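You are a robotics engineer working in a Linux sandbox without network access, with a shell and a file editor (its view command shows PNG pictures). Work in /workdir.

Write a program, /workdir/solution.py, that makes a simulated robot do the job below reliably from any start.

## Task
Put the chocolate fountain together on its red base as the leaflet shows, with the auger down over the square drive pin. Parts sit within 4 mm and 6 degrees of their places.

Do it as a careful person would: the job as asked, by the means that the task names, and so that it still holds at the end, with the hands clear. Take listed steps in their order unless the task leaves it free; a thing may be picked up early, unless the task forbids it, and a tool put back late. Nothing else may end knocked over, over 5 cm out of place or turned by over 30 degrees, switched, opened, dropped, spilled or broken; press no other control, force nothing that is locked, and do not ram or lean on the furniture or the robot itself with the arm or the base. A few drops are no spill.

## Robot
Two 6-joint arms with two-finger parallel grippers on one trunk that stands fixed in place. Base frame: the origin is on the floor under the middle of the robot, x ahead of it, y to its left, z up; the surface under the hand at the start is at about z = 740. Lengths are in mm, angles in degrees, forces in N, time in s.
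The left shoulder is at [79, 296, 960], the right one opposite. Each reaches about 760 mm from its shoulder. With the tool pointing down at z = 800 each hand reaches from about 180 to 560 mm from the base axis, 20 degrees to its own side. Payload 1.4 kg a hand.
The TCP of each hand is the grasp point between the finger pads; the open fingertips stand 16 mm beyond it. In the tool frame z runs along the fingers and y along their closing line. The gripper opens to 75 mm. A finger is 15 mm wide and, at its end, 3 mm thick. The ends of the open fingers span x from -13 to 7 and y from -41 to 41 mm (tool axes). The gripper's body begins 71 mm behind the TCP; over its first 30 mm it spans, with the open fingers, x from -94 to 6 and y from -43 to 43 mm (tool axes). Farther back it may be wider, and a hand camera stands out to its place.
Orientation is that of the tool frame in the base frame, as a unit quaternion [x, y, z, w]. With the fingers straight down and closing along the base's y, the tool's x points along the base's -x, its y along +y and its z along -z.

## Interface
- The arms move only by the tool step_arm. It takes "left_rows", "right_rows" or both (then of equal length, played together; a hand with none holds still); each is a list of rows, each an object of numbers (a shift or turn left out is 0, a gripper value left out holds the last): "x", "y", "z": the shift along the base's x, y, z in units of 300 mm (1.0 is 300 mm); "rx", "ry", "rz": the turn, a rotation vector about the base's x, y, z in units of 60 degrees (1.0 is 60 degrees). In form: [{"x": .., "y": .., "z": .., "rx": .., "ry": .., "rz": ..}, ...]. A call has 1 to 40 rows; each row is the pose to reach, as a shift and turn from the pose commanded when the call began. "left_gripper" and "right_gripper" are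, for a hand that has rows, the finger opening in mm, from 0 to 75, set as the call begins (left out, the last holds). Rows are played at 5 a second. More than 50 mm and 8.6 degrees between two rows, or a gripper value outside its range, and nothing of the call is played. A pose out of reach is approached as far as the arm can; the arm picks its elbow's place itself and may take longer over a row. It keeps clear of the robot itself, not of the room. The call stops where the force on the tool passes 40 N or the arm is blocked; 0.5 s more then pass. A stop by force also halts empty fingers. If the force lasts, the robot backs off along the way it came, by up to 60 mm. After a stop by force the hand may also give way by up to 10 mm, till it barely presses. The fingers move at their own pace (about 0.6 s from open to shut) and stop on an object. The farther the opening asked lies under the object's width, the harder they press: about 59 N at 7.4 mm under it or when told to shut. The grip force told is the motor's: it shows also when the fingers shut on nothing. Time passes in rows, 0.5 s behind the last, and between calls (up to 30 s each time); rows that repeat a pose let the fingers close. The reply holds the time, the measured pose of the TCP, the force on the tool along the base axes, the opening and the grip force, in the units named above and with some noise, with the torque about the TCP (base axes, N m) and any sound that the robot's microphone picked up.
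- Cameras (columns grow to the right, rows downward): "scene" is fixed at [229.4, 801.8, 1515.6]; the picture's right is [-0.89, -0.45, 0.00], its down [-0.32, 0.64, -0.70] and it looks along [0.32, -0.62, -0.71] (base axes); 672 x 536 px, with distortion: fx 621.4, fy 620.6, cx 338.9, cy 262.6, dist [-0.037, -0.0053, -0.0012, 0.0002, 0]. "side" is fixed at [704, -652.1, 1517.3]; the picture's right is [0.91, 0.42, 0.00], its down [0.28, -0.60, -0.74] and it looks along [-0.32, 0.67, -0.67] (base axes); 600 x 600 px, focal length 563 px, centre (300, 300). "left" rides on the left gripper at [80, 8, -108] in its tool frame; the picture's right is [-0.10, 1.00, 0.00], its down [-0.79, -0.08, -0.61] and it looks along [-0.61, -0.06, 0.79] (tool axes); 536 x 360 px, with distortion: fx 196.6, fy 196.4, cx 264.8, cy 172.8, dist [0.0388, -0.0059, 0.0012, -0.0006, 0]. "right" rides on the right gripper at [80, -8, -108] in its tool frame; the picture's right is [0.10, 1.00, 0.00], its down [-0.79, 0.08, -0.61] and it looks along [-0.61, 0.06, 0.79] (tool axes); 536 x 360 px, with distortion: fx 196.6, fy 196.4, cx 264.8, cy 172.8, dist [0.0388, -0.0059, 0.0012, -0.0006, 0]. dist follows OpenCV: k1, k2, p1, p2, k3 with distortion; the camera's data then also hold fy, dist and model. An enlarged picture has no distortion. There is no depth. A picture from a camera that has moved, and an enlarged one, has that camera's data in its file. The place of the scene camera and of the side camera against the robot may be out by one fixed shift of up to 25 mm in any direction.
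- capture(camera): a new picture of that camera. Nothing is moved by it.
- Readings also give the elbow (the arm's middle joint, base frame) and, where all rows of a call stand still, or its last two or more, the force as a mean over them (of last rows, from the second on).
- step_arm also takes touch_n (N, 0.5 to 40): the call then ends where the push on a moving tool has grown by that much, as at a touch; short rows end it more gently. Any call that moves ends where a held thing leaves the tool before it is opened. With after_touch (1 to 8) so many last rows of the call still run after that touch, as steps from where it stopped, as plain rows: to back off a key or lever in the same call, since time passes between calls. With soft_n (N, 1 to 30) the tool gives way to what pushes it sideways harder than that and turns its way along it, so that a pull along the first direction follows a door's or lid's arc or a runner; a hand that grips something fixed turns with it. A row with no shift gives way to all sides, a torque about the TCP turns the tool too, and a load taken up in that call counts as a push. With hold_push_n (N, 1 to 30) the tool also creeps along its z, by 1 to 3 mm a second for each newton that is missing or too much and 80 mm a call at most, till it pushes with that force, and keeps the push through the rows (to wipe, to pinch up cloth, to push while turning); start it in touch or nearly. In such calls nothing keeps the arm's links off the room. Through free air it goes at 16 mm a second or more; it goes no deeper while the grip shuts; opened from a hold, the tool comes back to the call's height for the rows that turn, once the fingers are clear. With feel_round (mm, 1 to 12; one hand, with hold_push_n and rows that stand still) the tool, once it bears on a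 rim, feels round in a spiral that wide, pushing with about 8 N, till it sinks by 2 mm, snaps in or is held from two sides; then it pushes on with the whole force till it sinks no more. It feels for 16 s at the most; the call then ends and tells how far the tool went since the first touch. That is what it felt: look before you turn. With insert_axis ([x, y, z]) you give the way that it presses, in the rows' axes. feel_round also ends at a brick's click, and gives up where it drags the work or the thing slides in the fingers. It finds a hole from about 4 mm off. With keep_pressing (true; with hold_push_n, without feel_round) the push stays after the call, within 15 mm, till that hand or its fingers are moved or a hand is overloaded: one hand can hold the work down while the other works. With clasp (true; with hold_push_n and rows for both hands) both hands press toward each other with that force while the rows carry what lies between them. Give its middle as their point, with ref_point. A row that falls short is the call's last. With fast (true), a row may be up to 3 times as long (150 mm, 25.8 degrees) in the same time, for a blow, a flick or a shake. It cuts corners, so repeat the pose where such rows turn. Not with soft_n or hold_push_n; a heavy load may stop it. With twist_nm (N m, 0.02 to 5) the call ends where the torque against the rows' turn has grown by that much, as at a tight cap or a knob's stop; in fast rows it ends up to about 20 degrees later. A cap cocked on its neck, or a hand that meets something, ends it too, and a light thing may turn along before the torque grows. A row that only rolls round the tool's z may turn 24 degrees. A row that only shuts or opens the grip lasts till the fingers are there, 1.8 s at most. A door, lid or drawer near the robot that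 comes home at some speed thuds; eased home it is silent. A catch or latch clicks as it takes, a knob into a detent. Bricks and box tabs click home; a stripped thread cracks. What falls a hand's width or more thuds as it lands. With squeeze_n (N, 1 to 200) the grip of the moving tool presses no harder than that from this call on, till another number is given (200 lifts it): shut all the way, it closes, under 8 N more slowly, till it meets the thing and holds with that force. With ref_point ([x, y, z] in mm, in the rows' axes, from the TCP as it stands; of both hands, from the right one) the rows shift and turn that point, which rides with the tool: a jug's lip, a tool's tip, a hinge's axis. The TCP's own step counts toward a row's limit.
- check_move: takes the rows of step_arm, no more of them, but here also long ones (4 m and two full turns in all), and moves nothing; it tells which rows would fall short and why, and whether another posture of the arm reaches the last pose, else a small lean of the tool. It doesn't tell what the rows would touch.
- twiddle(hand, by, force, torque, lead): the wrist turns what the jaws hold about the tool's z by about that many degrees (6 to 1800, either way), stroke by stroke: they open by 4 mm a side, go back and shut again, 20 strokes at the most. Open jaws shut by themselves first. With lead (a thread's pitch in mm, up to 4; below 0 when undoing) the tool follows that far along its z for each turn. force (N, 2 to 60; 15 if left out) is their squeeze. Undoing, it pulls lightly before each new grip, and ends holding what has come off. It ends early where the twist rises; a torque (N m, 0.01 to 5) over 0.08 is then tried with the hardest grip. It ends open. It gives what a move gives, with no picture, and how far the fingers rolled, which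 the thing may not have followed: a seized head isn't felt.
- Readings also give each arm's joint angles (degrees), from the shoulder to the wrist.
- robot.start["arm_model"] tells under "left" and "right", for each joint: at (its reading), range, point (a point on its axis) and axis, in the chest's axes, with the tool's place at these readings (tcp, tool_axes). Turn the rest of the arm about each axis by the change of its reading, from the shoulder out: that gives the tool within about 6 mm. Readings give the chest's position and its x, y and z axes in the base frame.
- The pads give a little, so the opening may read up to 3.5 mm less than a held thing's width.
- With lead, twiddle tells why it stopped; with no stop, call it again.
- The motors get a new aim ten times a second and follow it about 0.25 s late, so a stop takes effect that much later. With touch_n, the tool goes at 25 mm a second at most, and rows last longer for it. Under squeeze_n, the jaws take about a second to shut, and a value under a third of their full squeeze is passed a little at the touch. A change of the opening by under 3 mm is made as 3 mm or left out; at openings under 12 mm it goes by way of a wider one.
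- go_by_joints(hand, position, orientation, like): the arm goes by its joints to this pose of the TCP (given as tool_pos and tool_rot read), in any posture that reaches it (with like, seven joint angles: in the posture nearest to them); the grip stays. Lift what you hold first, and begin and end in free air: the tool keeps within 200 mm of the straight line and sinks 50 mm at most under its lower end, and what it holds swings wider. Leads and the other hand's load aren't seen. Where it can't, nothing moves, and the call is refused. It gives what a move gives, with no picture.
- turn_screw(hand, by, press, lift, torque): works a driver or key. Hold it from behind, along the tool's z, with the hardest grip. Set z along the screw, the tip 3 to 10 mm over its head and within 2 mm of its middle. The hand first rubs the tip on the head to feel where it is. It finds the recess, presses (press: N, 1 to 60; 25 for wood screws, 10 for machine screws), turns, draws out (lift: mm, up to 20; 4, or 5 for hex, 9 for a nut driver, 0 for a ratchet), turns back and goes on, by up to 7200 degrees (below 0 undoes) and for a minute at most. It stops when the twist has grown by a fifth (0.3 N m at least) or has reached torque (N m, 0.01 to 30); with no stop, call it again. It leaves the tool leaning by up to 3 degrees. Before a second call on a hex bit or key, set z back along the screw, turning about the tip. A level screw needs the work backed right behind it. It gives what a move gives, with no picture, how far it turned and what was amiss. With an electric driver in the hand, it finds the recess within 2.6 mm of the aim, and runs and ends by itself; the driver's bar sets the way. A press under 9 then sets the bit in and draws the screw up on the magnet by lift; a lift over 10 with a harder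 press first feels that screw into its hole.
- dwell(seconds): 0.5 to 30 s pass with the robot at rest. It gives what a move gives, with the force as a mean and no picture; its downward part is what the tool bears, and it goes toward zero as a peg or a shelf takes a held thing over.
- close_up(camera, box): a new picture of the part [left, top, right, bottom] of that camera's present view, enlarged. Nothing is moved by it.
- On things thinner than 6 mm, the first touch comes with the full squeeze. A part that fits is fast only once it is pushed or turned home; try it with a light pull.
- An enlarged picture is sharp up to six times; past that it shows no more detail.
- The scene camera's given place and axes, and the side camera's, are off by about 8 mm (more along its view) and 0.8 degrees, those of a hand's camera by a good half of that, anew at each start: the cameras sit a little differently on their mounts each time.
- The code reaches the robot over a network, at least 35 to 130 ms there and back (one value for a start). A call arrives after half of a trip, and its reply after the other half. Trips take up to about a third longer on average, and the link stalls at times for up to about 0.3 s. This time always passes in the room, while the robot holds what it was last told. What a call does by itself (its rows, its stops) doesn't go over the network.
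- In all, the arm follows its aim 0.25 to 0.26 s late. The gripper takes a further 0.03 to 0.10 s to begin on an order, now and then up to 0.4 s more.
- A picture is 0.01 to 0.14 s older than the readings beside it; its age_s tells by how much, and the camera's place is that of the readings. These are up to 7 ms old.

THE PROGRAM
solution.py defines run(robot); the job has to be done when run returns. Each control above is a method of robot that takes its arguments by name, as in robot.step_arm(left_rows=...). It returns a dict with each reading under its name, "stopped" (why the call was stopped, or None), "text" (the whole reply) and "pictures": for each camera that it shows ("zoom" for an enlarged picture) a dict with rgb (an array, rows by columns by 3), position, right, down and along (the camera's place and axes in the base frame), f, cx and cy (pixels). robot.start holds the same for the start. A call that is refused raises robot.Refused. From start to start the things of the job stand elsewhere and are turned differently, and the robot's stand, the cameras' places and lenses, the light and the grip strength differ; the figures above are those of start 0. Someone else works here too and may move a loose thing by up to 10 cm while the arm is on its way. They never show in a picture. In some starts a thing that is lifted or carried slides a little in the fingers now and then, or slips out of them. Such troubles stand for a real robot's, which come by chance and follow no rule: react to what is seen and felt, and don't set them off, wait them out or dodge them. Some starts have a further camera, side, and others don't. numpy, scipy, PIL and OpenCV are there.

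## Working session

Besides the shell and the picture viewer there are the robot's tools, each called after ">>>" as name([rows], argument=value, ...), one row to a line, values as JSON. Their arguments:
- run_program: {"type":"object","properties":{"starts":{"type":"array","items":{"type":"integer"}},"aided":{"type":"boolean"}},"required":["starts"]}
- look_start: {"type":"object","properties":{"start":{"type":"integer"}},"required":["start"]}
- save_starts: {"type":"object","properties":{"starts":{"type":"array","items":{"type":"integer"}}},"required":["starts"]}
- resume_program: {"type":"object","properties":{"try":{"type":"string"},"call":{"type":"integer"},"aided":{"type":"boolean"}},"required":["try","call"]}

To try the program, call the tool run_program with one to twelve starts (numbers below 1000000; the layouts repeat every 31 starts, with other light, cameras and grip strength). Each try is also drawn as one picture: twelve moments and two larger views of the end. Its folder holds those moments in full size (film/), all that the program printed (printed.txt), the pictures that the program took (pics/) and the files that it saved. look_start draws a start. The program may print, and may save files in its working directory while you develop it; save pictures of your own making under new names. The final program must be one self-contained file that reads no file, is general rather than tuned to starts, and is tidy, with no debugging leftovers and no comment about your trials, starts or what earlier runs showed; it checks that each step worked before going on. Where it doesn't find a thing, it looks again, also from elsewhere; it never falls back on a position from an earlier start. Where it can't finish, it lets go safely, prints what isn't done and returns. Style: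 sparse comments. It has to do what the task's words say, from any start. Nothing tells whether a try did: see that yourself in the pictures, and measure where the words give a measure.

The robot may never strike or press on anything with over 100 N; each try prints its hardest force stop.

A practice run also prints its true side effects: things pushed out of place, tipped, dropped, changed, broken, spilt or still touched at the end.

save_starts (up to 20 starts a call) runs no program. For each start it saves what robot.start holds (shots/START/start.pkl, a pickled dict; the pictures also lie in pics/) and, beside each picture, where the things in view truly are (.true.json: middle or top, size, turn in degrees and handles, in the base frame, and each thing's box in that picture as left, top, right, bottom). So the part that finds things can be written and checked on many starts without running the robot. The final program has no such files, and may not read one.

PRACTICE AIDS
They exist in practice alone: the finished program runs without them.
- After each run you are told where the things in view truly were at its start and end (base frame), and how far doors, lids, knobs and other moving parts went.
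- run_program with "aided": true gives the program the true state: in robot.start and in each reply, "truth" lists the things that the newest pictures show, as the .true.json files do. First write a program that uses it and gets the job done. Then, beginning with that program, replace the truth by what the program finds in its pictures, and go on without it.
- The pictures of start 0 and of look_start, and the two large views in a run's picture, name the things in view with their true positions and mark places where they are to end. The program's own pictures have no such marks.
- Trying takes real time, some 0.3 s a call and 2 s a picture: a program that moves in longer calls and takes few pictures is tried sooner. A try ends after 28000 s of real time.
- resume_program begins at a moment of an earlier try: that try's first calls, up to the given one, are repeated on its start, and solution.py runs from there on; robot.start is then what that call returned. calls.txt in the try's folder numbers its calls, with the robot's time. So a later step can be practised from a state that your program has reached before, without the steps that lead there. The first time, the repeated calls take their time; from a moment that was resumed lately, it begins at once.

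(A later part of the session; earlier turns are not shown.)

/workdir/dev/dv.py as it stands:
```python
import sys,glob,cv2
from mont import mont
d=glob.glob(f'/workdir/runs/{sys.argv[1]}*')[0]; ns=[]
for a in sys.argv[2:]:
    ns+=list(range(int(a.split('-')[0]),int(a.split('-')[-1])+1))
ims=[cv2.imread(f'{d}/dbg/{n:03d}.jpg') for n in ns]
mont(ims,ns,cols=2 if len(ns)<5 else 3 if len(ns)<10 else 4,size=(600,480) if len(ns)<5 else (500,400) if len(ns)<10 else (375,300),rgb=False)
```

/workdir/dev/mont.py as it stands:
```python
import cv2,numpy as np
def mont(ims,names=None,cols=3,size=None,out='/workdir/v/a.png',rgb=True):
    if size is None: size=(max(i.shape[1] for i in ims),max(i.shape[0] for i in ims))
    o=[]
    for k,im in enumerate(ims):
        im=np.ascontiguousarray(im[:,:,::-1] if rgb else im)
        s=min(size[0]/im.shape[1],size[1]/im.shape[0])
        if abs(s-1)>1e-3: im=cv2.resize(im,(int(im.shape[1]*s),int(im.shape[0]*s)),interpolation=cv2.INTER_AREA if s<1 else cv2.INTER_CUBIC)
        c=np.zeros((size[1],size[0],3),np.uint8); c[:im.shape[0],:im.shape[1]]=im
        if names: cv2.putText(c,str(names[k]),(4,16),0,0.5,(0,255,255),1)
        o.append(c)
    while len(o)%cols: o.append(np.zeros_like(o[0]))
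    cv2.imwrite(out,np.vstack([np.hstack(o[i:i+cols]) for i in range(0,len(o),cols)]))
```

>>> run_program(starts=[2], aided=true)

```text
start 2: the program ran to its end; ended at 616 s after 588 calls; force stops 0; side effects: none; picture: runs/009_start2/film.png
truly, at the start (base frame, mm): fountain base middle [471.0, 259.0, 795.0], turned -87.0 degrees; fountain bowl middle [406.0, 588.0, 760.0], turned 178.0 degrees; fountain auger middle [509.0, 418.0, 825.0], turned -55.0 degrees; long tower tube middle [669.0, 291.0, 792.0], turned 139.0 degrees; large fountain tier middle [368.0, 36.0, 760.0], turned -81.0 degrees; short tower tube middle [373.0, 383.0, 778.0], turned 86.0 degrees; small fountain tier middle [341.0, -147.0, 758.0], turned 80.0 degrees; fountain crown middle [459.0, -127.0, 755.0], turned 48.0 degrees; peg block middle [509.0, 418.0, 755.0], turned -55.0 degrees
truly, at the end (base frame, mm): fountain base middle [471.0, 259.0, 795.0], turned -87.0 degrees; fountain bowl middle [470.0, 259.0, 830.0], turned 131.0 degrees; fountain auger middle [470.0, 259.0, 905.0], turned -1.0 degrees; long tower tube middle [471.0, 258.0, 866.0], turned 160.0 degrees; large fountain tier middle [471.0, 258.0, 874.0], turned -50.0 degrees; short tower tube middle [470.0, 258.0, 943.0], turned 88.0 degrees; small fountain tier middle [471.0, 258.0, 947.0], turned 136.0 degrees; fountain crown middle [471.0, 258.0, 984.0], turned 91.0 degrees; peg block middle [508.0, 418.0, 755.0], turned -55.0 degrees; fountain leaflet middle [739.0, -9.0, 873.0], turned -91.0 degrees
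```

View /workdir/runs/009_start2/film.png

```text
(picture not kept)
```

```bash
cd /workdir; wc runs/009_start2/log.txt; awk '/===== bowl/,/===== long/' runs/009_start2/log.txt | cut -c1-190
```

```text
  811 13460 66756 runs/009_start2/log.txt
 33 ===== bowl
 33 plan -0.0 (60, 50)
 34  mv l 14r [-69.7 288.8 -90.2] err [ 0.4 -1.2  1.9] [ 0.1 -0.3 -0.5] F [-2  1  1] op 74.9
 36 pic 18 left x1.0 bo71/91/s4n15 au67/63/s3n6 pebl62/75/s2n3
 38 pic 19 left x2.2 bo74/90/s3n14
 39  mv l 4r [ 31.2  46.  -36.2] err [ 0.8 -0.8 -0.2] [-0.3 -0.1  0.1] F [-1 -1  0] op 74.9
 41 pic 20 left x1.2 bo80/86/s4n15
 42  mv l 1r [-2.   3.6 -6.7] err [ 0.3 -0.4 -0.7] [-0.1  0.1  0.1] F [-1 -1  1] op 74.9
 43  mv l 1r [-0.4  0.6 -4.2] err [1.5 1.  1.3] [ 0.3 -0.3  0.1] F [ 0 -1  0] op 74.9
 44  mv l 1r [-1.5 -1.  -1.2] err [ 1.2  0.8 -0.3] [0.1 0.1 0. ] F [0 0 1] op 74.9
 45  mv l 1r [-1.2 -0.8  0. ] err [-0.6 -1.1 -1.6] [-0.1  0.1 -0.2] F [ 1  2 -2] op 74.9
 46  mv l 1r [0.6 1.1 1.8] err [-1.8 -0.  -2.2] [-0.1  0.1  0.1] F [ 0 -1  0] op 74.9
 47  mv l 1r [1.8 0.1 2.2] err [-0.5 -0.6 -1.1] [-0.1  0.1 -0.1] F [0 0 0] op 74.9
 48  mv l 1r [0.5 0.6 1.1] err [-0.1  0.5 -0.2] [-0. -0.  0.] F [-2 -1  1] op 74.9
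 50 pic 21 left x1.0 bo75/85/s1n14
 51  mv l 1r [ 0.8 -0.9  0. ] err [ 0.1 -0.4 -0.3] [-0.1 -0.   0. ] F [-1  1  0] op 74.9
 51 grip miss [ 0.2 -0.3 -0.1]
 52  mv l 5r [ 0.  0. -0.] err [1.1 0.2 0.2] [ 0.1 -0.4 -0.1] F [-1  0  0] op 27.0
 52 inhand [12.2  0.  19.5] tilt [29.9  0. ] spin -45.2
 53    TRUE bowl [399.0, 583.0, 788.0] [762.0, 814.0] tilt 2 yaw 178.0
 53  mv l 4r [ 0.  0. 38.] err [-6.  -5.6 -9.5] [-1.4  1.9  0.1] F [ 0  0 -3] op 27.0
 55 pic 22 left x1.0 bo74/86/s0n21
 55 inhand [12.5  0.1 19.7] tilt [29.7 -0.1] spin -45.2
 56    TRUE bowl [470.0, 278.0, 910.0] [888.0, 932.0] tilt 1 yaw 131.0
 56  mv l 27r [  73.4 -324.5  116.4] err [1.2 6.8 2.1] [-0.2 -0.2  0. ] F [-2  0 -2] op 27.0
 57  mv r 26r [  89.7  579.1 -123.2] err [-3.8 -1.6  3.7] [ 0.1 -0.  -0. ] F [-2 -3 -1] op 74.9
 59 pic 23 right x1.0 bo76/50/s2n8 ba61/80/s2n8 le77/39/s2n5 au52/67/s0n1 lotu60/100/s1n1 shtu65/100/s1n2
 64 pic 24 left x1.0 bo71/86/s0n18 le91/27/s2n7 !pebl59/25/s2n3
 64 pic 25 right x1.8 bo70/50/s2n6 ba59/80/s1n5 le96/16/s2n3 au60/66/s1n2 lotu68/100/s2n2 shtu66/100/s2n3 !pi60/100/s0n1
 64 pic 26 scene x3.2 !bo48/68/s10n10 !ba46/66/s6n3 au63/26/s2n2 lotu70/76/s1n4
 64 pic 27 side x4.7 !bo63/83/s8n14 ba42/89/s4n6 le79/19/s1n4 pebl61/33/s3n3 shtu68/70/s1n6 lotu64/51/s3n4 pi75/100/s1n2
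 64   off [-6.2 20.5 79.1] rot [ 0.6 -0.1 -0.1] sd [0.9, 0.99, 0.41] 
 65    TRUE bowl [476.0, 258.0, 880.0] [857.0, 902.0] tilt 1 yaw 131.0
 65  mv l 2r [  6.2 -20.5 -30.1] err [0.5 0.8 0.2] [-0.  -0.1 -0. ] F [ 0  0 -2] op 27.0
 66  mv l 1r [-0.4 -0.9  0.1] err [-0.8  0.3 -0.7] [ 0.4  0.  -0.2] F [-1  0 -3] op 27.0
 67  mv l 1r [ 0.8 -0.6 -0. ] err [ 0.2 -0.4  0.1] [ 0. -0.  0.] F [ 2  1 -3] op 27.0
 68  mv l 1r [-0.2  0.4  0. ] err [1.1 1.  0.2] [-0.2  0.   0.2] F [ 2  0 -1] op 27.0
 69    TRUE bowl [475.0, 257.0, 877.0] [856.0, 899.0] tilt 1 yaw 131.0
 69  mv l 1r [-1.1 -0.8  0. ] err [-0.9  0.  -1.7] [0.  0.3 0. ] F [ 0  1 -2] op 27.0
 70  mv l 1r [ 1.  -0.1  0. ] err [-0.2 -0.4  0.5] [-0.  -0.1 -0. ] F [-1  0 -3] op 27.0
 70   off [-0.1 -0.4 47.7] rot [0.2 0.2 0. ] sd [1.09, 1.16, 0.7] 
 75 pic 28 left x1.0 bo72/86/s0n18 au71/25/s3n4 le87/33/s1n5 !pebl61/30/s1n2
 75 pic 29 right x2.1 !bo68/84/s6n8 ba63/79/s1n5 au60/26/s1n1 lotu67/100/s1n2 shtu65/100/s1n3 !pi67/63/s0n1
 75 pic 30 scene x3.6 !bo50/67/s9n10 !ba47/53/s6n3 au76/42/s2n3 lotu65/24/s1n2
 75 pic 31 side x5.1 !bo59/81/s10n14 !ba58/89/s6n6 le78/19/s1n4 pebl53/28/s3n2 shtu66/71/s1n5
 75   off [ 1.5 -0.9 48.8] rot [ 0.5  0.4 -0.2] sd [0.79, 0.88, 0.52] 
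 76  mv l 1r [-1.5  0.9 -2.8] err [ 1.3 -0.3  0.7] [-0.1 -0.1  0. ] F [ 1  0 -1] op 27.0
 77    TRUE bowl [472.0, 257.0, 874.0] [852.0, 895.0] tilt 1 yaw 131.0
 77  mv l 1r [-1.4  0.3  0. ] err [-1.6 -0.3 -2.7] [-0.   0.5  0.1] F [ 1  0 -2] op 27.0
 78    TRUE bowl [474.0, 257.0, 874.0] [853.0, 895.0] tilt 1 yaw 131.0
 78  mv l 1r [1.5 0.5 0.2] err [ 0.2 -0.5 -0.1] [ 0.2 -0.2 -0.1] F [ 0 -1 -2] op 27.0
 79  mv l 1r [-0.3  0.4  0. ] err [ 0.  -0.1  0.6] [-0.  -0.1  0. ] F [ 0  0 -2] op 27.0
 79   off [ 0.1 -0.1 44.5] rot [ 0.2 -0.3 -0.1] sd [0.89, 0.97, 0.66] 
 80    TRUE bowl [473.0, 256.0, 868.0] [845.0, 891.0] tilt 1 yaw 131.0
 80  mv l 1r [  0.1   0.2 -12. ] err [-0.7 -0.7  5.4] [-0.3 -0.7 -0.1] F [ 0  0 -1] op 27.0
 80   off [-0.2 -0.9 37.7] rot [-0.3 -0.7 -0.1] sd [0.94, 1.0, 0.71] lag 4.9
 81    TRUE bowl [472.0, 257.0, 856.0] [836.0, 876.0] tilt 0 yaw 131.0
 81  mv l 1r [ 0.6  0.7 -9.8] err [-1.2  0.4 -2.9] [-0.2  0.4  0.3] F [-5  0 -2] op 27.0
 81   off [-1.3  0.3 25.3] rot [-0.1  0.3  0.3] sd [1.0, 1.04, 0.77] lag 1.8
 86 pic 32 left x1.0 bo72/86/s0n18 au72/43/s2n5 le80/31/s1n5 !pebl65/39/s1n2
 86 pic 33 right x2.4 !bo42/90/s5n9 ba55/53/s1n5 lotu59/87/s1n3 shtu63/96/s1n3
 86 pic 34 scene x3.8 !bo46/67/s8n10 !ba44/49/s6n3 au80/46/s2n4 pebl78/22/s2n1
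 86 pic 35 side x5.1 !bo40/80/s4n13 !ba58/62/s6n5 pebl49/25/s2n2 shtu69/77/s1n5
 86   off [-1.2 -1.2 26.3] rot [0.  0.4 0.1] sd [0.73, 0.78, 0.54] 
 87  mv l 1r [1.3 1.2 0. ] err [-0.2 -0.7 -1.3] [-0.1  0.1 -0. ] F [ 1 -1 -3] op 27.0
 88  mv l 1r [ 0.3  0.8 -0. ] err [0.4 0.8 0.4] [ 0.1 -0.   0. ] F [ 0  0 -1] op 27.0
 89  mv l 1r [-0.4 -0.8  0. ] err [0.4 0.7 0. ] [-0.  0.  0.] F [-1  0 -1] op 27.0
 90  mv l 1r [-0.4 -0.7  0. ] err [ 0.5  0.2 -0.1] [-0.  0. -0.] F [-1  1 -2] op 27.0
 91  mv l 1r [-0.5 -0.2  0. ] err [ 0.5  0.2 -0. ] [-0. -0. -0.] F [-1  1 -3] op 27.0
 92  mv l 1r [-0.5 -0.2  0. ] err [ 0.7 -0.2 -0.2] [ 0.  -0.1 -0.1] F [ 0  0 -2] op 27.0
 92   off [ 0.8 -0.2 25.1] rot [ 0.   0.3 -0. ] sd [0.79, 0.83, 0.62] 
 93    TRUE bowl [474.0, 258.0, 852.0] [832.0, 872.0] tilt 0 yaw 131.0
 93  mv l 1r [-1.   0.2 -8.3] err [1.  0.2 5. ] [-0.   0.1  0.1] F [ 0 -1  2] op 27.0
 93   off [ 1.   0.2 21.7] rot [-0.   0.1  0.1] sd [0.83, 0.86, 0.66] lag 4.7
 94  mv l 1r [-1.  -0.2 -7.2] err [ 0.6 -0.6  7.1] [-0.1 -1.  -0.2] F [-2  1  6] op 27.0
 94   off [ 1.1 -0.6 21.3] rot [-0.1 -1.  -0.2] sd [0.86, 0.89, 0.7] lag 11.2
 99 pic 36 left x1.0 bo71/86/s0n18 au71/45/s2n4 le78/31/s1n4 !pebl66/40/s2n2
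 99 pic 37 right x2.4 !bo40/90/s5n10 ba52/49/s2n4 lotu63/84/s1n3 shtu61/85/s1n3
 99 pic 38 scene x3.9 !bo47/67/s9n10 !ba44/48/s6n3 au81/43/s1n3 pebl74/22/s2n1
 99 pic 39 side x5.2 !bo48/77/s6n13 !ba57/57/s6n5 pebl45/26/s2n2 shtu69/78/s1n5
 99   off [ 0.4 -0.4 22.2] rot [ 0.1 -0.6  0. ] sd [0.69, 0.72, 0.52] 
100    TRUE bowl [469.0, 259.0, 830.0] [810.0, 850.0] tilt 0 yaw 131.0
100  mv l 5r [ 0.  0. -0.] err [ 6.4 -0.2 -2.7] [-0.2 -1.1  0.1] F [-1  0  0] op 74.9
101  mv l 4r [-25.   1.  70.] err [-1.7 -0.4 -3.1] [-0.1  0.2 -0. ] F [ 1  1 -1] op 74.9
106 pic 40 left x1.8 !bo83/80/s6n17 au60/21/s1n4 le95/18/s4n4 lotu71/55/s1n2 pi74/88/s0n3
106 pic 41 right x3.1 !bo40/98/s5n14 ba54/21/s2n2 au73/41/s2n2 lotu66/79/s0n3 shtu60/37/s0n2 pi66/87/s2n1
106 pic 42 scene x4.8 !bo48/81/s7n12 !ba30/34/s2n3 au80/60/s1n4 pebl65/29/s2n2 pi80/88/s1n2
106 pic 43 side x5.0 !bo68/96/s16n16 !ba54/62/s6n4 pebl61/23/s2n1 shtu71/58/s1n3 pi80/87/s1n1
106   off [0.  0.  0.1] rot [ 0. -0.  0.] sd [0.4, 0.4, 3.01] 
106 STATE bowl cpu 20 auger [-2.5 12.8  0. ] yaw -51.7; base [-3.5 12.6  0.3]; bowl [-1.4 12.6  0.3]; crown [-2.5 12.4  0.1]; large tier [-2.8 13.2  0. ]; leaflet [-23.2  12.6  -0.5] yaw -1.
106 ===== auger
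106 plan -3.3 (60, 50)
107  mv r 26r [ -78.7 -577.3  129.7] err [ 4.9  1.  -1.2] [0.  0.2 0.1] F [ 0  1 -1] op 74.9
108  mv l 19r [ -8.  199.9 -41.6] err [ 1.5 -1.9  3.2] [ 0.3 -0.3  0. ] F [-1 -2  0] op 74.9
110 pic 44 left x1.0 bo67/99/s1n11 au73/100/s3n7 ba75/36/s2n3 shtu66/41/s1n4 pebl64/64/s2n2 le73/62/s2n2 lati75/72/s1n2 lotu53/38/s1n0 smti50/68/s1n1
112 pic 45 left x2.1 bo51/57/s2n5 au78/100/s1n7 ba51/29/s3n2 pebl77/42/s3n3 le59/36/s2n2 lotu74/43/s1n1 !pi82/67/s1n1
113  mv l 4r [ 55.6 -27.1 -38.9] err [1.2 0.5 1. ] [-0.6 -0.5 -0.4] F [3 3 0] op 74.9
115 pic 46 left x1.5 au76/94/s2n10 bo44/48/s1n3 ba50/30/s3n2 pebl89/40/s3n3 le70/42/s2n2 lotu69/36/s0n1
116  mv l 1r [-0.3 -2.6 -6.2] err [1.9 0.8 2.2] [-0.1 -0.2  0. ] F [-2  0  2] op 74.9
117  mv l 1r [-2.  -0.9 -2.1] err [-0.5  0.9 -0.5] [0.2 0.3 0.2] F [0 0 2] op 74.9
118  mv l 1r [ 0.6 -0.8 -4.5] err [0.  0.3 1.1] [ 0.  -0.1 -0.1] F [-1  0  2] op 74.9
119  mv l 1r [-0.  -0.3 -1.1] err [-0.5 -0.4 -1.8] [0.  0.1 0. ] F [-2 -1  1] op 74.9
120  mv l 1r [0.5 0.4 1.8] err [-0.3 -1.9 -1.6] [-0.1  0.1 -0.1] F [-1  0  0] op 74.9
121  mv l 1r [0.3 1.8 1.5] err [-1.1 -0.2 -1.4] [-0.2  0.2  0.2] F [ 0 -1  0] op 74.9
122  mv l 1r [1.1 0.3 1.4] err [ 0.5 -1.   0.4] [ 0.  -0.1 -0.1] F [-2 -1  0] op 74.9
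123  mv l 1r [-0.5  1.   0. ] err [-0.7  0.7 -0.3] [0.  0.1 0. ] F [ 0 -1  0] op 74.9
125 pic 47 left x1.5 au73/87/s2n10 bo51/41/s2n3 ba54/30/s2n2 pebl82/41/s2n3 le73/40/s2n2 lotu67/47/s1n1
126  mv l 1r [1.3 1.2 0. ] err [2.6 0.7 2.7] [ 0.2 -0.4  0. ] F [ 0 -1  0] op 74.9
127  mv l 1r [-2.7 -0.7 -3. ] err [1.4 1.3 0.1] [-0.1  0.   0. ] F [1 0 1] op 74.9
128  mv l 1r [-1.4 -1.2  0. ] err [-0.9 -0.8 -2.5] [-0.   0.3 -0. ] F [0 1 0] op 74.9
129  mv l 1r [1.  0.8 2.3] err [-2.1 -0.6 -2.1] [-0.2  0.3 -0. ] F [ 1 -1  0] op 74.9
130  mv l 1r [2.1 0.6 2. ] err [0.3 0.2 0.2] [ 0.  -0.2 -0.1] F [0 0 0] op 74.9
130 grip miss [-0.2  0.3 -0. ]
131  mv l 5r [0. 0. 0.] err [ 0.2 -0.   0.7] [-0.   0.1  0.1] F [0 0 0] op 23.1
131 inhand [58.7  0.  51. ] tilt [53.7 -0. ] spin -16.2
132    TRUE auger [508.0, 417.0, 860.0] [787.0, 933.0] tilt 1 yaw -55.0
132  mv l 4r [-0. -0. 38.] err [-0.9 -0.6 -2.7] [-0.1  0.2  0.1] F [ 2  2 -1] op 22.9
134 pic 48 left x1.4 au76/80/s1n17 bo72/63/s1n9 ba60/21/s2n2 pebl88/22/s2n3 le47/40/s1n3 lotu54/38/s0n1 !pi87/57/s1n1
134 inhand [58.9  1.2 51.5] tilt [53.6 -0.7] spin -18.3
135    TRUE auger [477.0, 272.0, 964.0] [889.0, 1038.0] tilt 7 yaw 2.0
135  mv l 29r [ -32.7 -162.8   98.7] err [2.5 2.1 2.4] [ 0.6  0.3 -0.1] F [0 0 0] op 22.9
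136  mv r 26r [ 115.8  567.  -133. ] err [-2.   0.5 -4.8] [ 0.3  0.2 -0.4] F [-4 -4  2] op 74.9
138 pic 49 right x1.0 bo51/100/s2n10 ba47/27/s2n2 le80/27/s1n5 au64/56/s1n3 lotu61/100/s1n1 shtu56/70/s1n1
143 pic 50 left x1.4 bo81/22/s3n7 au77/82/s1n14 le84/42/s2n5 lotu70/57/s1n2
143 pic 51 right x1.8 bo42/100/s4n7 au64/56/s2n3 lotu67/90/s1n2 shtu65/67/s2n2 !pi70/83/s1n1
143 pic 52 scene x3.8 !bo47/69/s10n6 ba48/19/s3n1 au75/44/s2n7 pebl74/38/s3n1 pi80/88/s1n1
143 pic 53 side x4.2 !bo51/96/s9n8 ba75/21/s1n1 au71/61/s1n6 !le53/43/s9n4 lotu64/48/s1n2 pi80/87/s1n1
143   off [ 4.2 21.2 58.5] rot [ 6.2  2.  -0.4] sd [0.3, 0.3, 0.2] 
144    TRUE auger [470.0, 261.0, 933.0] [860.0, 1007.0] tilt 1 yaw 3.0
144  mv l 2r [ -7.  -11.9 -29.2] err [ 1.4  0.2 -0.5] [0.3 0.3 0.2] F [ 0 -1  2] op 22.9
145  mv l 1r [-1.4 -1.6  0. ] err [ 0.   1.2 -1.2] [-0.   0.2 -0. ] F [1 0 0] op 22.9
146    TRUE auger [469.0, 258.0, 932.0] [859.0, 1006.0] tilt 1 yaw 3.0
146  mv l 1r [ 0.2 -1.3 -0. ] err [-0.5 -1.2  0.2] [-0.1 -0.1 -0.2] F [ 0  0 -1] op 22.9
147  mv l 1r [0.3 1.4 0. ] err [ 0.6 -1.   0.4] [-0.1 -0.1  0.1] F [1 1 0] op 22.9
148  mv l 1r [-0.7  1.2  0. ] err [-0.7 -0.6 -0.9] [0.1 0.2 0. ] F [0 0 0] op 22.9
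149  mv l 1r [0.9 0.5 0. ] err [-0.8  0.5 -0.2] [-0.  0.  0.] F [ 0 -1  0] op 22.9
149   off [-0.9  0.5 26.1] rot [0.1 0.3 0.3] sd [0.69, 0.7, 0.62] 
154 pic 54 left x1.4 bo81/40/s2n8 au76/83/s0n13 le83/38/s2n4 lotu74/33/s0n1
154 pic 55 right x2.0 !bo42/97/s5n6 au59/59/s2n4 lotu67/90/s0n2 shtu69/67/s1n2 !pi64/82/s1n1
154 pic 56 scene x4.2 !bo59/66/s10n6 ba47/19/s3n1 au74/49/s2n8 pebl72/38/s2n1 pi77/72/s1n1
154 pic 57 side x4.8 !bo51/93/s13n8 ba44/22/s4n1 au68/61/s1n6 pi80/87/s1n1
154   off [-2.   0.9 26.4] rot [0.3 0.3 0.2] sd [0.24, 0.26, 0.17] 
155  mv l 1r [ 2.  -0.9  0. ] err [-1.   0.4 -0.4] [-0.1 -0.   0.1] F [-1 -1  0] op 22.9
156  mv l 1r [ 1.  -0.3 -0. ] err [ 0.2 -0.2  0.1] [-0.  -0.1 -0.2] F [-1  1 -1] op 22.9
157  mv l 1r [-0.4  0.3  0. ] err [1.2 0.3 0.5] [0.  0.  0.2] F [-1  0  0] op 22.9
158  mv l 1r [-1.2 -0.4 -2.6] err [ 1.8 -0.9  2.3] [-0.2 -0.3 -0.1] F [0 0 0] op 22.9
159    TRUE auger [467.0, 259.0, 928.0] [855.0, 1002.0] tilt 1 yaw 3.0
159  mv l 1r [-2.2  1.1  0. ] err [-1.   0.5 -3.5] [ 0.2  0.4 -0. ] F [ 1 -1  0] op 22.9
160  mv l 1r [ 1.6 -0.7 -0. ] err [-1.5  0.7 -0.1] [-0. -0. -0.] F [-1  1  0] op 22.9
160   off [-1.6  0.7 22.7] rot [0.3 0.4 0.2] sd [0.5, 0.51, 0.46] 
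161    TRUE auger [471.0, 259.0, 926.0] [853.0, 1000.0] tilt 0 yaw 2.0
161  mv l 1r [ 0.9 -0.2 -7.5] err [ 2.3 -0.5  5.5] [-0.2 -0.4  0.1] F [1 1 1] op 22.9
161   off [ 2.8 -0.8 20.5] rot [-0.2 -0.4  0.1] sd [0.56, 0.57, 0.51] lag 5.1
162    TRUE auger [469.0, 259.0, 919.0] [846.0, 992.0] tilt 0 yaw 2.0
162  mv l 1r [-2.3  0.5 -6.9] err [ 0.1  0.7 -1.1] [-0.2 -0.5  0.1] F [ 0 -1  0] op 22.9
162   off [ 0.9  0.4 12.5] rot [-0.2 -0.5  0.1] sd [0.62, 0.62, 0.57] lag 3.6
163    TRUE auger [469.0, 259.0, 916.0] [842.0, 989.0] tilt 0 yaw 2.0
163  mv l 1r [-0.2 -0.7 -4.2] err [ 0.2 -0.6  1.2] [-0.3 -0.2  0.1] F [0 0 1] op 22.9
163   off [ 0.5 -1.1  9.5] rot [-0.3 -0.2  0.1] sd [0.67, 0.67, 0.62] lag 4.5
164    TRUE auger [469.0, 259.0, 912.0] [839.0, 985.0] tilt 0 yaw 2.0
164  mv l 1r [-0.1  0.5 -3.3] err [0.3 0.1 0.3] [-0.1 -0.2 -0.2] F [1 0 1] op 22.9
164   off [ 0.6 -0.2  6.5] rot [-0.1 -0.2 -0.2] sd [0.71, 0.71, 0.66] lag 4.4
165  mv l 1r [-0.3 -0.  -3. ] err [ 0.4 -1.9  1. ] [-0.  -0.   0.1] F [-1  0 -1] op 22.9
165   off [ 0.6 -1.8  4.6] rot [ 0.  -0.1  0.1] sd [0.75, 0.74, 0.69] lag 5.2
166  mv l 1r [-0.5  1.8 -3. ] err [ 0.9 -0.   2. ] [ 0.1 -0.1  0.2] F [1 0 0] op 22.9
166   off [0.9 0.1 3.6] rot [ 0.1 -0.   0.2] sd [0.78, 0.77, 0.72] lag 6.9
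167    TRUE auger [469.0, 259.0, 907.0] [834.0, 980.0] tilt 0 yaw 2.0
167  mv l 1r [-0.9  0.1 -3. ] err [0.6 0.3 0.7] [-0.1 -0.2 -0.3] F [ 1  0 -1] op 22.9
167   off [0.8 0.  1.1] rot [-0.2 -0.2 -0.3] sd [0.81, 0.81, 0.76] lag 7.1
168    TRUE auger [469.0, 259.0, 905.0] [832.0, 978.0] tilt 0 yaw 2.0
168  mv l 1r [-0.5 -0.3 -3. ] err [ 0.1 -1.2  0.6] [-0.3 -0.2 -0. ] F [0 0 0] op 22.9
168   off [ 0.5 -1.6 -1.2] rot [-0.3 -0.2 -0. ] sd [0.85, 0.84, 0.79] lag 7.5
169  mv l 1r [-0.2  1.2 -3.1] err [ 0.8 -0.5  2.8] [-0.  -0.4 -0.2] F [-2 -1  2] op 22.9
169   off [ 1.4 -0.6 -1.5] rot [-0.  -0.4 -0.2] sd [0.87, 0.86, 0.81] lag 9.9
174 pic 58 left x1.4 bo75/53/s3n12 au75/80/s1n13 le80/38/s1n4 lotu81/19/s1n1
174 pic 59 right x2.2 bo42/97/s4n7 au60/54/s2n5 lotu67/90/s1n3 shtu67/65/s2n2
174 pic 60 scene x4.7 !bo63/62/s10n7 au67/48/s2n8 pebl73/38/s2n2
174 pic 61 side x5.4 !bo55/93/s16n9 au66/60/s1n6
174   off [ 0.6  0.3 -0.2] rot [ 0.  -0.4  0.2] sd [0.23, 0.25, 0.16] 
175  mv l 5r [-0.  0.  0.] err [-1.1  1.6 -6.6] [0.8 1.  0.2] F [-1  0  0] op 74.9
176  mv l 4r [-23.3  -9.1  70. ] err [-1.5  1.5 -5.9] [-0.2  0.7 -0.2] F [ 0  1 -1] op 74.9
181 pic 62 left x1.8 bo82/39/s5n9 au77/96/s2n13 le85/22/s2n4 lotu70/25/s1n1
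181 pic 63 right x2.1 bo42/97/s4n6 au68/89/s2n6 lotu67/90/s1n2 shtu67/66/s1n2
181 pic 64 scene x5.9 !bo58/38/s10n5 au69/100/s1n10 pebl69/23/s2n2
181 pic 65 side x6.0 !bo60/77/s17n9 au73/88/s1n8
181   off [ 0.3 -0.1 -0.2] rot [-0.1  0.   1. ] sd [0.19, 0.2, 0.16] 
181 STATE auger cpu 28 auger [-1.5 13.2  0.1] yaw 3.6; base [-2.6 13.4  0.4]; bowl [-2.1 13.   0.4]; crown [-2.2 13.3  0.1]; large tier [-2.4 14.2  0. ]; leaflet [-22.7  13.4  -0.7] yaw -1.3
181 ===== long tube
```

```bash
cd /workdir; awk '/===== long/,/===== short/' runs/009_start2/log.txt | grep -v ' mv l 1r.*op 74' | grep -v 'pic ' | cut -c1-130 | grep -E 'lag|TRUE|=====|plan|inhand|5r|STOP|miss' ; grep 'TRUE' runs/009_start2/log.txt | tac | awk '!s[$3 $4]++' | head -20; tail -1 runs/009_start2/log.txt
```

```text
181 ===== long tube
181 plan -2.8 (25, 70)
201 grip miss [ 2.3 -0.3  1.8]
202  mv l 5r [-0.  0. -0.] err [0.  0.3 0.9] [ 0.2 -0.1  0.1] F [2 0 0] op 34.3
202 inhand [62.3  0.  45.2] tilt [59.9 -0. ] spin 37.4
203    TRUE long tube [662.0, 291.0, 823.0] [770.0, 876.0] tilt 1 yaw 128.0
205 inhand [62.3  0.2 44.7] tilt [59.5 -0.3] spin 37.4
206    TRUE long tube [480.0, 265.0, 1070.0] [1016.0, 1124.0] tilt 4 yaw 160.0
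215    TRUE long tube [470.0, 259.0, 1040.0] [988.0, 1093.0] tilt 0 yaw 160.0
216    TRUE long tube [468.0, 259.0, 1042.0] [989.0, 1094.0] tilt 0 yaw 161.0
226    TRUE long tube [469.0, 258.0, 1040.0] [987.0, 1092.0] tilt 0 yaw 161.0
228    TRUE long tube [469.0, 258.0, 1038.0] [985.0, 1090.0] tilt 0 yaw 161.0
231    TRUE long tube [469.0, 258.0, 1028.0] [975.0, 1080.0] tilt 0 yaw 161.0
231   off [  0.3   0.1 159.7] rot [-0.1 -0.2  0.1] sd [0.54, 0.56, 0.48] lag 1.5
232    TRUE long tube [469.0, 257.0, 1016.0] [963.0, 1069.0] tilt 0 yaw 160.0
232   off [ -0.1  -1.5 148.2] rot [ 0.  -0.1  0.1] sd [0.62, 0.62, 0.55] lag 1.7
233    TRUE long tube [468.0, 257.0, 1004.0] [951.0, 1057.0] tilt 1 yaw 160.0
233   off [ -0.9  -0.1 136. ] rot [0.1 0.4 0.2] sd [0.69, 0.68, 0.62] lag 1.2
234    TRUE long tube [469.0, 257.0, 992.0] [939.0, 1044.0] tilt 0 yaw 160.0
234   off [  0.2  -0.4 123.9] rot [-0.2  0.1 -0.3] sd [0.75, 0.74, 0.67] lag 0.8
235    TRUE long tube [469.0, 258.0, 979.0] [926.0, 1031.0] tilt 0 yaw 160.0
235   off [  0.4  -1.2 111. ] rot [-0.1 -0.2 -0.2] sd [0.82, 0.8, 0.73] lag 0.0
236    TRUE long tube [468.0, 258.0, 967.0] [915.0, 1020.0] tilt 0 yaw 161.0
236   off [-0.7 -0.1 99.6] rot [ 0.2 -0.1  0.2] sd [0.88, 0.85, 0.78] lag 0.3
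237    TRUE long tube [469.0, 257.0, 955.0] [902.0, 1007.0] tilt 0 yaw 160.0
237   off [ 0.5 -0.5 86.7] rot [-0.1  0.2  0. ] sd [0.95, 0.9, 0.82] lag 0.0
238    TRUE long tube [469.0, 257.0, 944.0] [892.0, 997.0] tilt 0 yaw 160.0
238   off [-0.1 -0.5 76.2] rot [-0.1  0.   0. ] sd [1.0, 0.94, 0.87] lag 1.2
239    TRUE long tube [469.0, 257.0, 933.0] [880.0, 985.0] tilt 0 yaw 160.0
239   off [ 0.1 -0.2 65. ] rot [-0.1  0.2  0.1] sd [1.06, 0.98, 0.91] lag 1.7
240    TRUE long tube [469.0, 258.0, 920.0] [868.0, 973.0] tilt 1 yaw 160.0
240   off [ 1.   0.6 52.3] rot [-0.  -0.5  0.1] sd [1.12, 1.03, 0.95] lag 0.7
241    TRUE long tube [468.0, 258.0, 908.0] [855.0, 961.0] tilt 0 yaw 160.0
241   off [-0.9  0.7 40. ] rot [ 0.2  0.2 -0.1] sd [1.18, 1.07, 0.99] lag 0.1
242    TRUE long tube [470.0, 258.0, 896.0] [843.0, 948.0] tilt 0 yaw 160.0
242   off [ 0.5  0.2 27.6] rot [ 0.1  0.2 -0. ] sd [1.24, 1.11, 1.04] lag 0.0
243    TRUE long tube [468.0, 258.0, 892.0] [840.0, 945.0] tilt 0 yaw 160.0
243   off [-0.7  0.1 24.1] rot [ 0.1  0.  -0.1] sd [1.27, 1.14, 1.06] lag 0.0
249    TRUE long tube [468.0, 258.0, 889.0] [836.0, 942.0] tilt 1 yaw 160.0
254    TRUE long tube [471.0, 258.0, 886.0] [833.0, 938.0] tilt 0 yaw 160.0
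254   off [ 2.2 -0.3 18.6] rot [-0.1 -0.5 -0.1] sd [0.51, 0.52, 0.48] lag 3.5
255    TRUE long tube [469.0, 258.0, 879.0] [827.0, 932.0] tilt 0 yaw 160.0
255   off [ 0.1 -0.1 12.5] rot [-0.1 -0.4 -0.1] sd [0.57, 0.58, 0.54] lag 3.3
256    TRUE long tube [468.0, 259.0, 875.0] [822.0, 927.0] tilt 0 yaw 161.0
256   off [-0.9  0.4  7.5] rot [0.1 0.2 0.2] sd [0.62, 0.63, 0.59] lag 2.2
257    TRUE long tube [470.0, 259.0, 872.0] [819.0, 924.0] tilt 0 yaw 161.0
257   off [ 0.9 -0.5  4.7] rot [ 0.  -0.   0.1] sd [0.67, 0.67, 0.63] lag 2.1
258    TRUE long tube [468.0, 259.0, 868.0] [816.0, 921.0] tilt 0 yaw 161.0
258   off [-0.9 -0.   1. ] rot [0.1 0.1 0.2] sd [0.71, 0.71, 0.67] lag 1.1
259   off [ 0.4  0.  -0.9] rot [-0.2 -0.1 -0.1] sd [0.75, 0.75, 0.71] lag 1.9
260   off [ 1.8 -0.3 -1. ] rot [-0.1 -0.5 -0.1] sd [0.77, 0.77, 0.73] lag 4.5
261   off [ 2.  -1.2 -1.1] rot [-0.1 -0.5 -0.3] sd [0.78, 0.79, 0.75] lag 7.1
262   off [ 2.4 -0.4 -1.1] rot [-0.3 -0.7  0.2] sd [0.81, 0.81, 0.77] lag 9.8
268  mv l 5r [ 0.  0. -0.] err [ 1.3 -0.2 -1.5] [-0.1  0.1  0. ] F [-1  1  0] op 74.4
274 ===== large tier
274 plan -2.7 (25, 70)
294 grip miss [ 0.3 -0.1 -0.6]
295  mv l 5r [ 0. -0.  0.] err [-0.4  0.2  0.1] [0.1 0.  0.4] F [0 0 0] op 42.1
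295 inhand [29.4  0.  32.5] tilt [51.6  0. ] spin 37.3
296    TRUE large tier [363.0, 39.0, 791.0] [769.0, 813.0] tilt 1 yaw -81.0
298 inhand [29.1 -0.4 32.9] tilt [51.3  0.3] spin 37.3
299    TRUE large tier [479.0, 245.0, 1035.0] [1013.0, 1057.0] tilt 1 yaw -49.0
308    TRUE large tier [472.0, 257.0, 1006.0] [985.0, 1027.0] tilt 0 yaw -50.0
309    TRUE large tier [470.0, 258.0, 1009.0] [987.0, 1030.0] tilt 1 yaw -51.0
310    TRUE large tier [468.0, 259.0, 1007.0] [986.0, 1027.0] tilt 0 yaw -50.0
319    TRUE large tier [471.0, 259.0, 1006.0] [986.0, 1026.0] tilt 0 yaw -51.0
324    TRUE large tier [468.0, 259.0, 992.0] [972.0, 1013.0] tilt 0 yaw -50.0
324   off [ -1.5   0.5 119.2] rot [0.2 0.2 0.1] sd [0.55, 0.56, 0.52] lag 0.0
325    TRUE large tier [470.0, 259.0, 984.0] [962.0, 1005.0] tilt 1 yaw -50.0
325   off [  0.8  -0.3 110.4] rot [-0.1 -0.6 -0. ] sd [0.61, 0.62, 0.59] lag 2.8
326    TRUE large tier [469.0, 258.0, 971.0] [951.0, 991.0] tilt 0 yaw -50.0
326   off [-0.  -0.9 98. ] rot [ 0.  -0.1 -0.1] sd [0.68, 0.68, 0.65] lag 2.2
327    TRUE large tier [468.0, 258.0, 959.0] [939.0, 980.0] tilt 0 yaw -50.0
327   off [-0.9 -0.2 85.9] rot [-0.3  0.2  0. ] sd [0.73, 0.73, 0.7] lag 1.8
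328    TRUE large tier [468.0, 259.0, 946.0] [926.0, 966.0] tilt 0 yaw -50.0
328   off [-1.1 -0.5 72.5] rot [0.  0.  0.3] sd [0.79, 0.78, 0.75] lag 0.1
329    TRUE large tier [469.0, 258.0, 935.0] [914.0, 955.0] tilt 0 yaw -50.0
329   off [-0.8  0.4 61.3] rot [ 0.2  0.2 -0.2] sd [0.84, 0.83, 0.8] lag 0.6
330    TRUE large tier [470.0, 258.0, 924.0] [903.0, 944.0] tilt 0 yaw -51.0
330   off [ 0.7  0.7 50.6] rot [-0.3 -0.1 -0.1] sd [0.89, 0.87, 0.85] lag 1.6
331    TRUE large tier [469.0, 260.0, 921.0] [901.0, 942.0] tilt 0 yaw -50.0
331   off [-0.3  1.  48. ] rot [0.1 0.2 0.3] sd [0.92, 0.9, 0.88] lag 0.3
341    TRUE large tier [471.0, 257.0, 913.0] [892.0, 934.0] tilt 1 yaw -50.0
341   off [ 1.9 -0.7 39.6] rot [-0.1 -0.7 -0. ] sd [0.44, 0.45, 0.43] lag 5.4
342    TRUE large tier [468.0, 258.0, 899.0] [879.0, 919.0] tilt 0 yaw -50.0
342   off [-1.2  0.8 25.8] rot [-0.1  0.1 -0. ] sd [0.53, 0.53, 0.52] lag 3.4
343    TRUE large tier [469.0, 258.0, 890.0] [870.0, 910.0] tilt 0 yaw -50.0
343   off [ 0.3 -0.4 16.8] rot [-0.1  0.1 -0. ] sd [0.59, 0.59, 0.57] lag 2.6
344    TRUE large tier [469.0, 258.0, 884.0] [864.0, 904.0] tilt 0 yaw -50.0
344   off [ 0.  -0.7 10.8] rot [ 0.2 -0.1 -0. ] sd [0.64, 0.64, 0.62] lag 1.9
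345    TRUE large tier [470.0, 258.0, 881.0] [861.0, 902.0] tilt 0 yaw -50.0
345   off [0.4 0.4 7.7] rot [ 0.1 -0.1 -0.1] sd [0.68, 0.68, 0.66] lag 2.1
346    TRUE large tier [469.0, 258.0, 878.0] [858.0, 898.0] tilt 0 yaw -50.0
346   off [-0.4 -0.   4.3] rot [-0.1  0.1 -0. ] sd [0.72, 0.71, 0.7] lag 1.4
347    TRUE large tier [470.0, 258.0, 875.0] [854.0, 895.0] tilt 0 yaw -50.0
347   off [0.7 0.7 1.6] rot [-0.1  0.2  0.1] sd [0.75, 0.75, 0.73] lag 1.4
348   off [ 0.7 -0.4  0.7] rot [-0.  -0.2 -0.1] sd [0.78, 0.78, 0.76] lag 3.2
349   off [2.6 0.  0.9] rot [-0.1 -0.9 -0. ] sd [0.81, 0.81, 0.8] lag 6.1
350   off [ 2.3 -0.6  0.2] rot [-0.1 -0.7 -0.1] sd [0.83, 0.83, 0.81] lag 8.1
356  mv l 5r [0. 0. 0.] err [ 0.5 -0.1 -2.8] [-0.1  0.4 -0.1] F [-1  1  0] op 74.9
362 ===== short tube
582    TRUE crown [471.0, 258.0, 984.0] [966.0, 1002.0] tilt 4 yaw 91.0
572    TRUE crown [470.0, 258.0, 985.0] [969.0, 1000.0] tilt 0 yaw 91.0
571    TRUE crown [469.0, 258.0, 989.0] [973.0, 1005.0] tilt 0 yaw 91.0
569    TRUE crown [468.0, 258.0, 994.0] [978.0, 1010.0] tilt 0 yaw 91.0
555    TRUE crown [472.0, 259.0, 1006.0] [991.0, 1022.0] tilt 0 yaw 91.0
542    TRUE crown [485.0, 244.0, 1043.0] [1027.0, 1059.0] tilt 1 yaw 90.0
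539    TRUE crown [456.0, -124.0, 783.0] [767.0, 799.0] tilt 1 yaw 48.0
501    TRUE small tier [470.0, 258.0, 947.0] [929.0, 965.0] tilt 0 yaw 137.0
498    TRUE short tube [469.0, 259.0, 943.0] [904.0, 982.0] tilt 2 yaw 88.0
347    TRUE large tier [470.0, 258.0, 875.0] [854.0, 895.0] tilt 0 yaw -50.0
258    TRUE long tube [468.0, 259.0, 868.0] [816.0, 921.0] tilt 0 yaw 161.0
168    TRUE auger [469.0, 259.0, 905.0] [832.0, 978.0] tilt 0 yaw 2.0
161    TRUE auger [471.0, 259.0, 926.0] [853.0, 1000.0] tilt 0 yaw 2.0
159    TRUE auger [467.0, 259.0, 928.0] [855.0, 1002.0] tilt 1 yaw 3.0
144    TRUE auger [470.0, 261.0, 933.0] [860.0, 1007.0] tilt 1 yaw 3.0
135    TRUE auger [477.0, 272.0, 964.0] [889.0, 1038.0] tilt 7 yaw 2.0
132    TRUE auger [508.0, 417.0, 860.0] [787.0, 933.0] tilt 1 yaw -55.0
100    TRUE bowl [469.0, 259.0, 830.0] [810.0, 850.0] tilt 0 yaw 131.0
 93    TRUE bowl [474.0, 258.0, 852.0] [832.0, 872.0] tilt 0 yaw 131.0
 81    TRUE bowl [472.0, 257.0, 856.0] [836.0, 876.0] tilt 0 yaw 131.0
588 END cpu 70
```

```bash
cd /workdir; awk '/===== crown/,/END/' runs/009_start2/log.txt | tail -42 | cut -c1-170; cd dev; python3 dv.py 009 29 31 41 43
```

```text
566    TRUE crown [468.0, 259.0, 1003.0] [987.0, 1019.0] tilt 0 yaw 91.0
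566  mv l 1r [ 0.1  0.1 -2.9] err [-0.9  0.6 -0.6] [-0.   0.3  0.1] F [ 0 -1  0] op 54.9
567  mv l 1r [ 1.1 -0.6  0. ] err [-0.9  0.1 -0.1] [ 0.  -0.  -0.1] F [0 0 0] op 54.9
567   off [-0.9  0.1 17.3] rot [-0.6  0.1 -0. ] sd [0.41, 0.42, 0.38] 
568    TRUE crown [470.0, 258.0, 1000.0] [985.0, 1016.0] tilt 0 yaw 91.0
568  mv l 1r [ 0.9 -0.5 -5.9] err [ 0.3 -0.7  3.2] [-0.1 -0.3  0.1] F [1 0 1] op 54.9
568   off [ 0.6 -0.8 14.6] rot [-0.1 -0.3  0. ] sd [0.47, 0.48, 0.45] lag 2.8
569    TRUE crown [468.0, 258.0, 994.0] [978.0, 1010.0] tilt 0 yaw 91.0
569  mv l 1r [-0.3  0.7 -4.8] err [-1.  -0.2 -1.6] [ 0.  -0.   0.1] F [-3  1 -2] op 54.9
569   off [-0.9 -0.2  8.2] rot [ 0.  -0.1  0.1] sd [0.53, 0.54, 0.51] lag 1.0
570    TRUE crown [470.0, 258.0, 993.0] [977.0, 1008.0] tilt 0 yaw 91.0
570  mv l 1r [ 0.9  0.2 -3. ] err [0.4 0.9 1.4] [ 0.1 -0.2  0.1] F [0 0 1] op 54.9
570   off [0.5 0.9 6.6] rot [ 0.1 -0.2  0.1] sd [0.57, 0.58, 0.55] lag 2.0
571    TRUE crown [469.0, 258.0, 989.0] [973.0, 1005.0] tilt 0 yaw 91.0
571  mv l 1r [-0.4 -0.9 -3. ] err [-0.  -0.4 -0.9] [ 0.1  0.2 -0.2] F [0 0 1] op 54.9
571   off [-0.2 -0.3  2.7] rot [ 0.1  0.2 -0.2] sd [0.62, 0.63, 0.6] lag 0.9
572    TRUE crown [470.0, 258.0, 985.0] [969.0, 1000.0] tilt 0 yaw 91.0
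572  mv l 1r [ 0.1  0.4 -3. ] err [ 1.   0.8 -1. ] [ 0.  -0.1 -0. ] F [ 2 -1  1] op 54.9
572   off [ 1.1  0.8 -1.3] rot [ 0.  -0.1 -0. ] sd [0.66, 0.67, 0.64] lag 0.0
573  mv l 1r [-1.  -0.8 -3. ] err [ 1.4 -0.7  3.4] [-0.1 -0.7 -0.2] F [1 0 2] op 54.9
573   off [ 1.9 -0.7 -1. ] rot [-0.1 -0.7 -0.2] sd [0.7, 0.7, 0.68] lag 3.0
574  mv l 1r [-1.4  0.7 -2.9] err [0.9 0.  2.3] [-0.2 -0.5  0.1] F [0 0 1] op 54.9
574   off [ 1.3 -0.1 -1.5] rot [-0.2 -0.6  0.1] sd [0.72, 0.73, 0.7] lag 5.2
575  mv l 1r [-1.  0. -3.] err [ 1.5 -0.5  2.9] [-0.1 -0.6  0.2] F [2 1 2] op 54.9
575   off [ 1.9 -0.5 -1.6] rot [-0.1 -0.6  0.2] sd [0.73, 0.74, 0.72] lag 7.8
576  mv l 1r [-1.5  0.5 -2.9] err [1.7 0.2 2.7] [ 0.  -0.6 -0. ] F [-2  0  1] op 54.9
576   off [ 2.   0.2 -1.8] rot [ 0.  -0.6 -0. ] sd [0.75, 0.75, 0.73] lag 10.3
581 pic 184 left x4.0 !smti76/30/s2n14 cr63/100/s0n20
581 pic 185 right x3.9 smti68/82/s2n8 cr49/72/s1n10
581 pic 186 scene x5.9 lati90/17/s1n2 smti78/52/s1n5 pebl74/35/s1n1 cr76/51/s2n9
581 pic 187 side x6.0 lati73/57/s1n2 !le35/19/s7n2 smti74/82/s2n4 shtu80/17/s2n1 cr45/73/s1n5
581   off [ 1.1 -0.4 -0.3] rot [ 0.1 -0.7  0. ] sd [0.2, 0.22, 0.15] 
582    TRUE crown [471.0, 258.0, 984.0] [966.0, 1002.0] tilt 4 yaw 91.0
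582  mv l 5r [0. 0. 0.] err [-0.4  0.1 -4.7] [0.  0.7 0.1] F [0 0 0] op 74.9
583  mv l 4r [-25.    0.9  70. ] err [-4.6  1.5 -9.2] [ 0.1  1.5 -0.1] F [ 0  0 -1] op 74.9
588 pic 188 left x3.7 !smti81/39/s1n12 !cr41/100/s6n15
588 pic 189 right x3.7 smti67/84/s1n7 !cr24/100/s2n8
588 pic 190 scene x5.9 smti71/53/s1n4 pebl93/25/s1n1 !cr82/95/s12n14
588 pic 191 side x6.0 lati78/21/s1n1 !le80/36/s9n4 smti77/85/s2n4 shtu83/17/s2n1 !cr35/100/s7n9
588   off [-0. -0. -0.] rot [ 0. -0.  0.] sd [0.4, 0.4, 3.01] 
588 STATE crown cpu 70 auger [ 2.4 10.4  0.1] yaw 3.8; base [ 1.8 10.2  0.5]; bowl [ 2.  10.3  0.4]; crown [ 1.7 10.9  3.3]; large tier [ 3.  10.8 -0.1]; leaflet [-18.8  
588 END cpu 70
```

View /workdir/v/a.png

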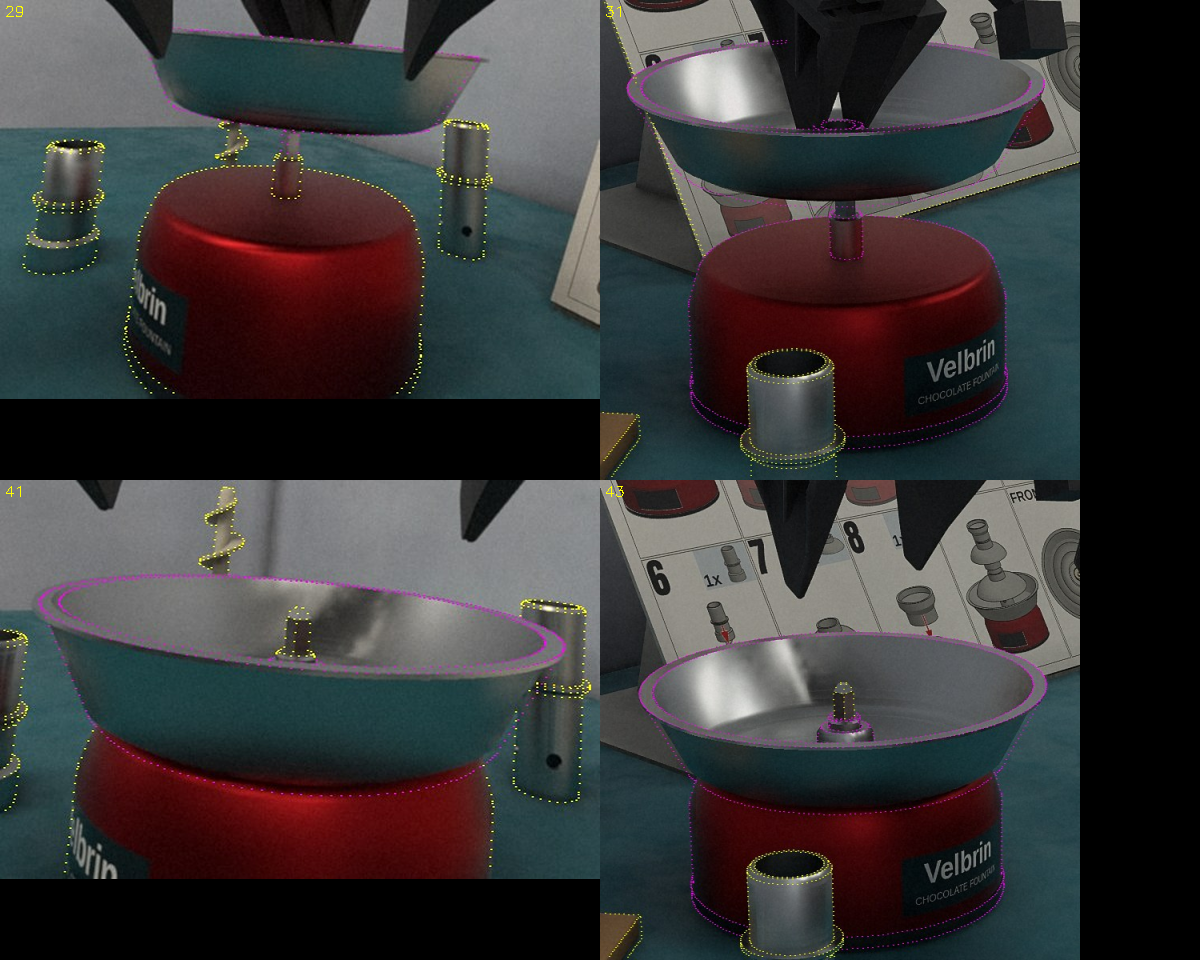

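```bash
cd /workdir/dev; python3 dv.py 009 184 185 187 188 189 191
```

```text
(no output)
```

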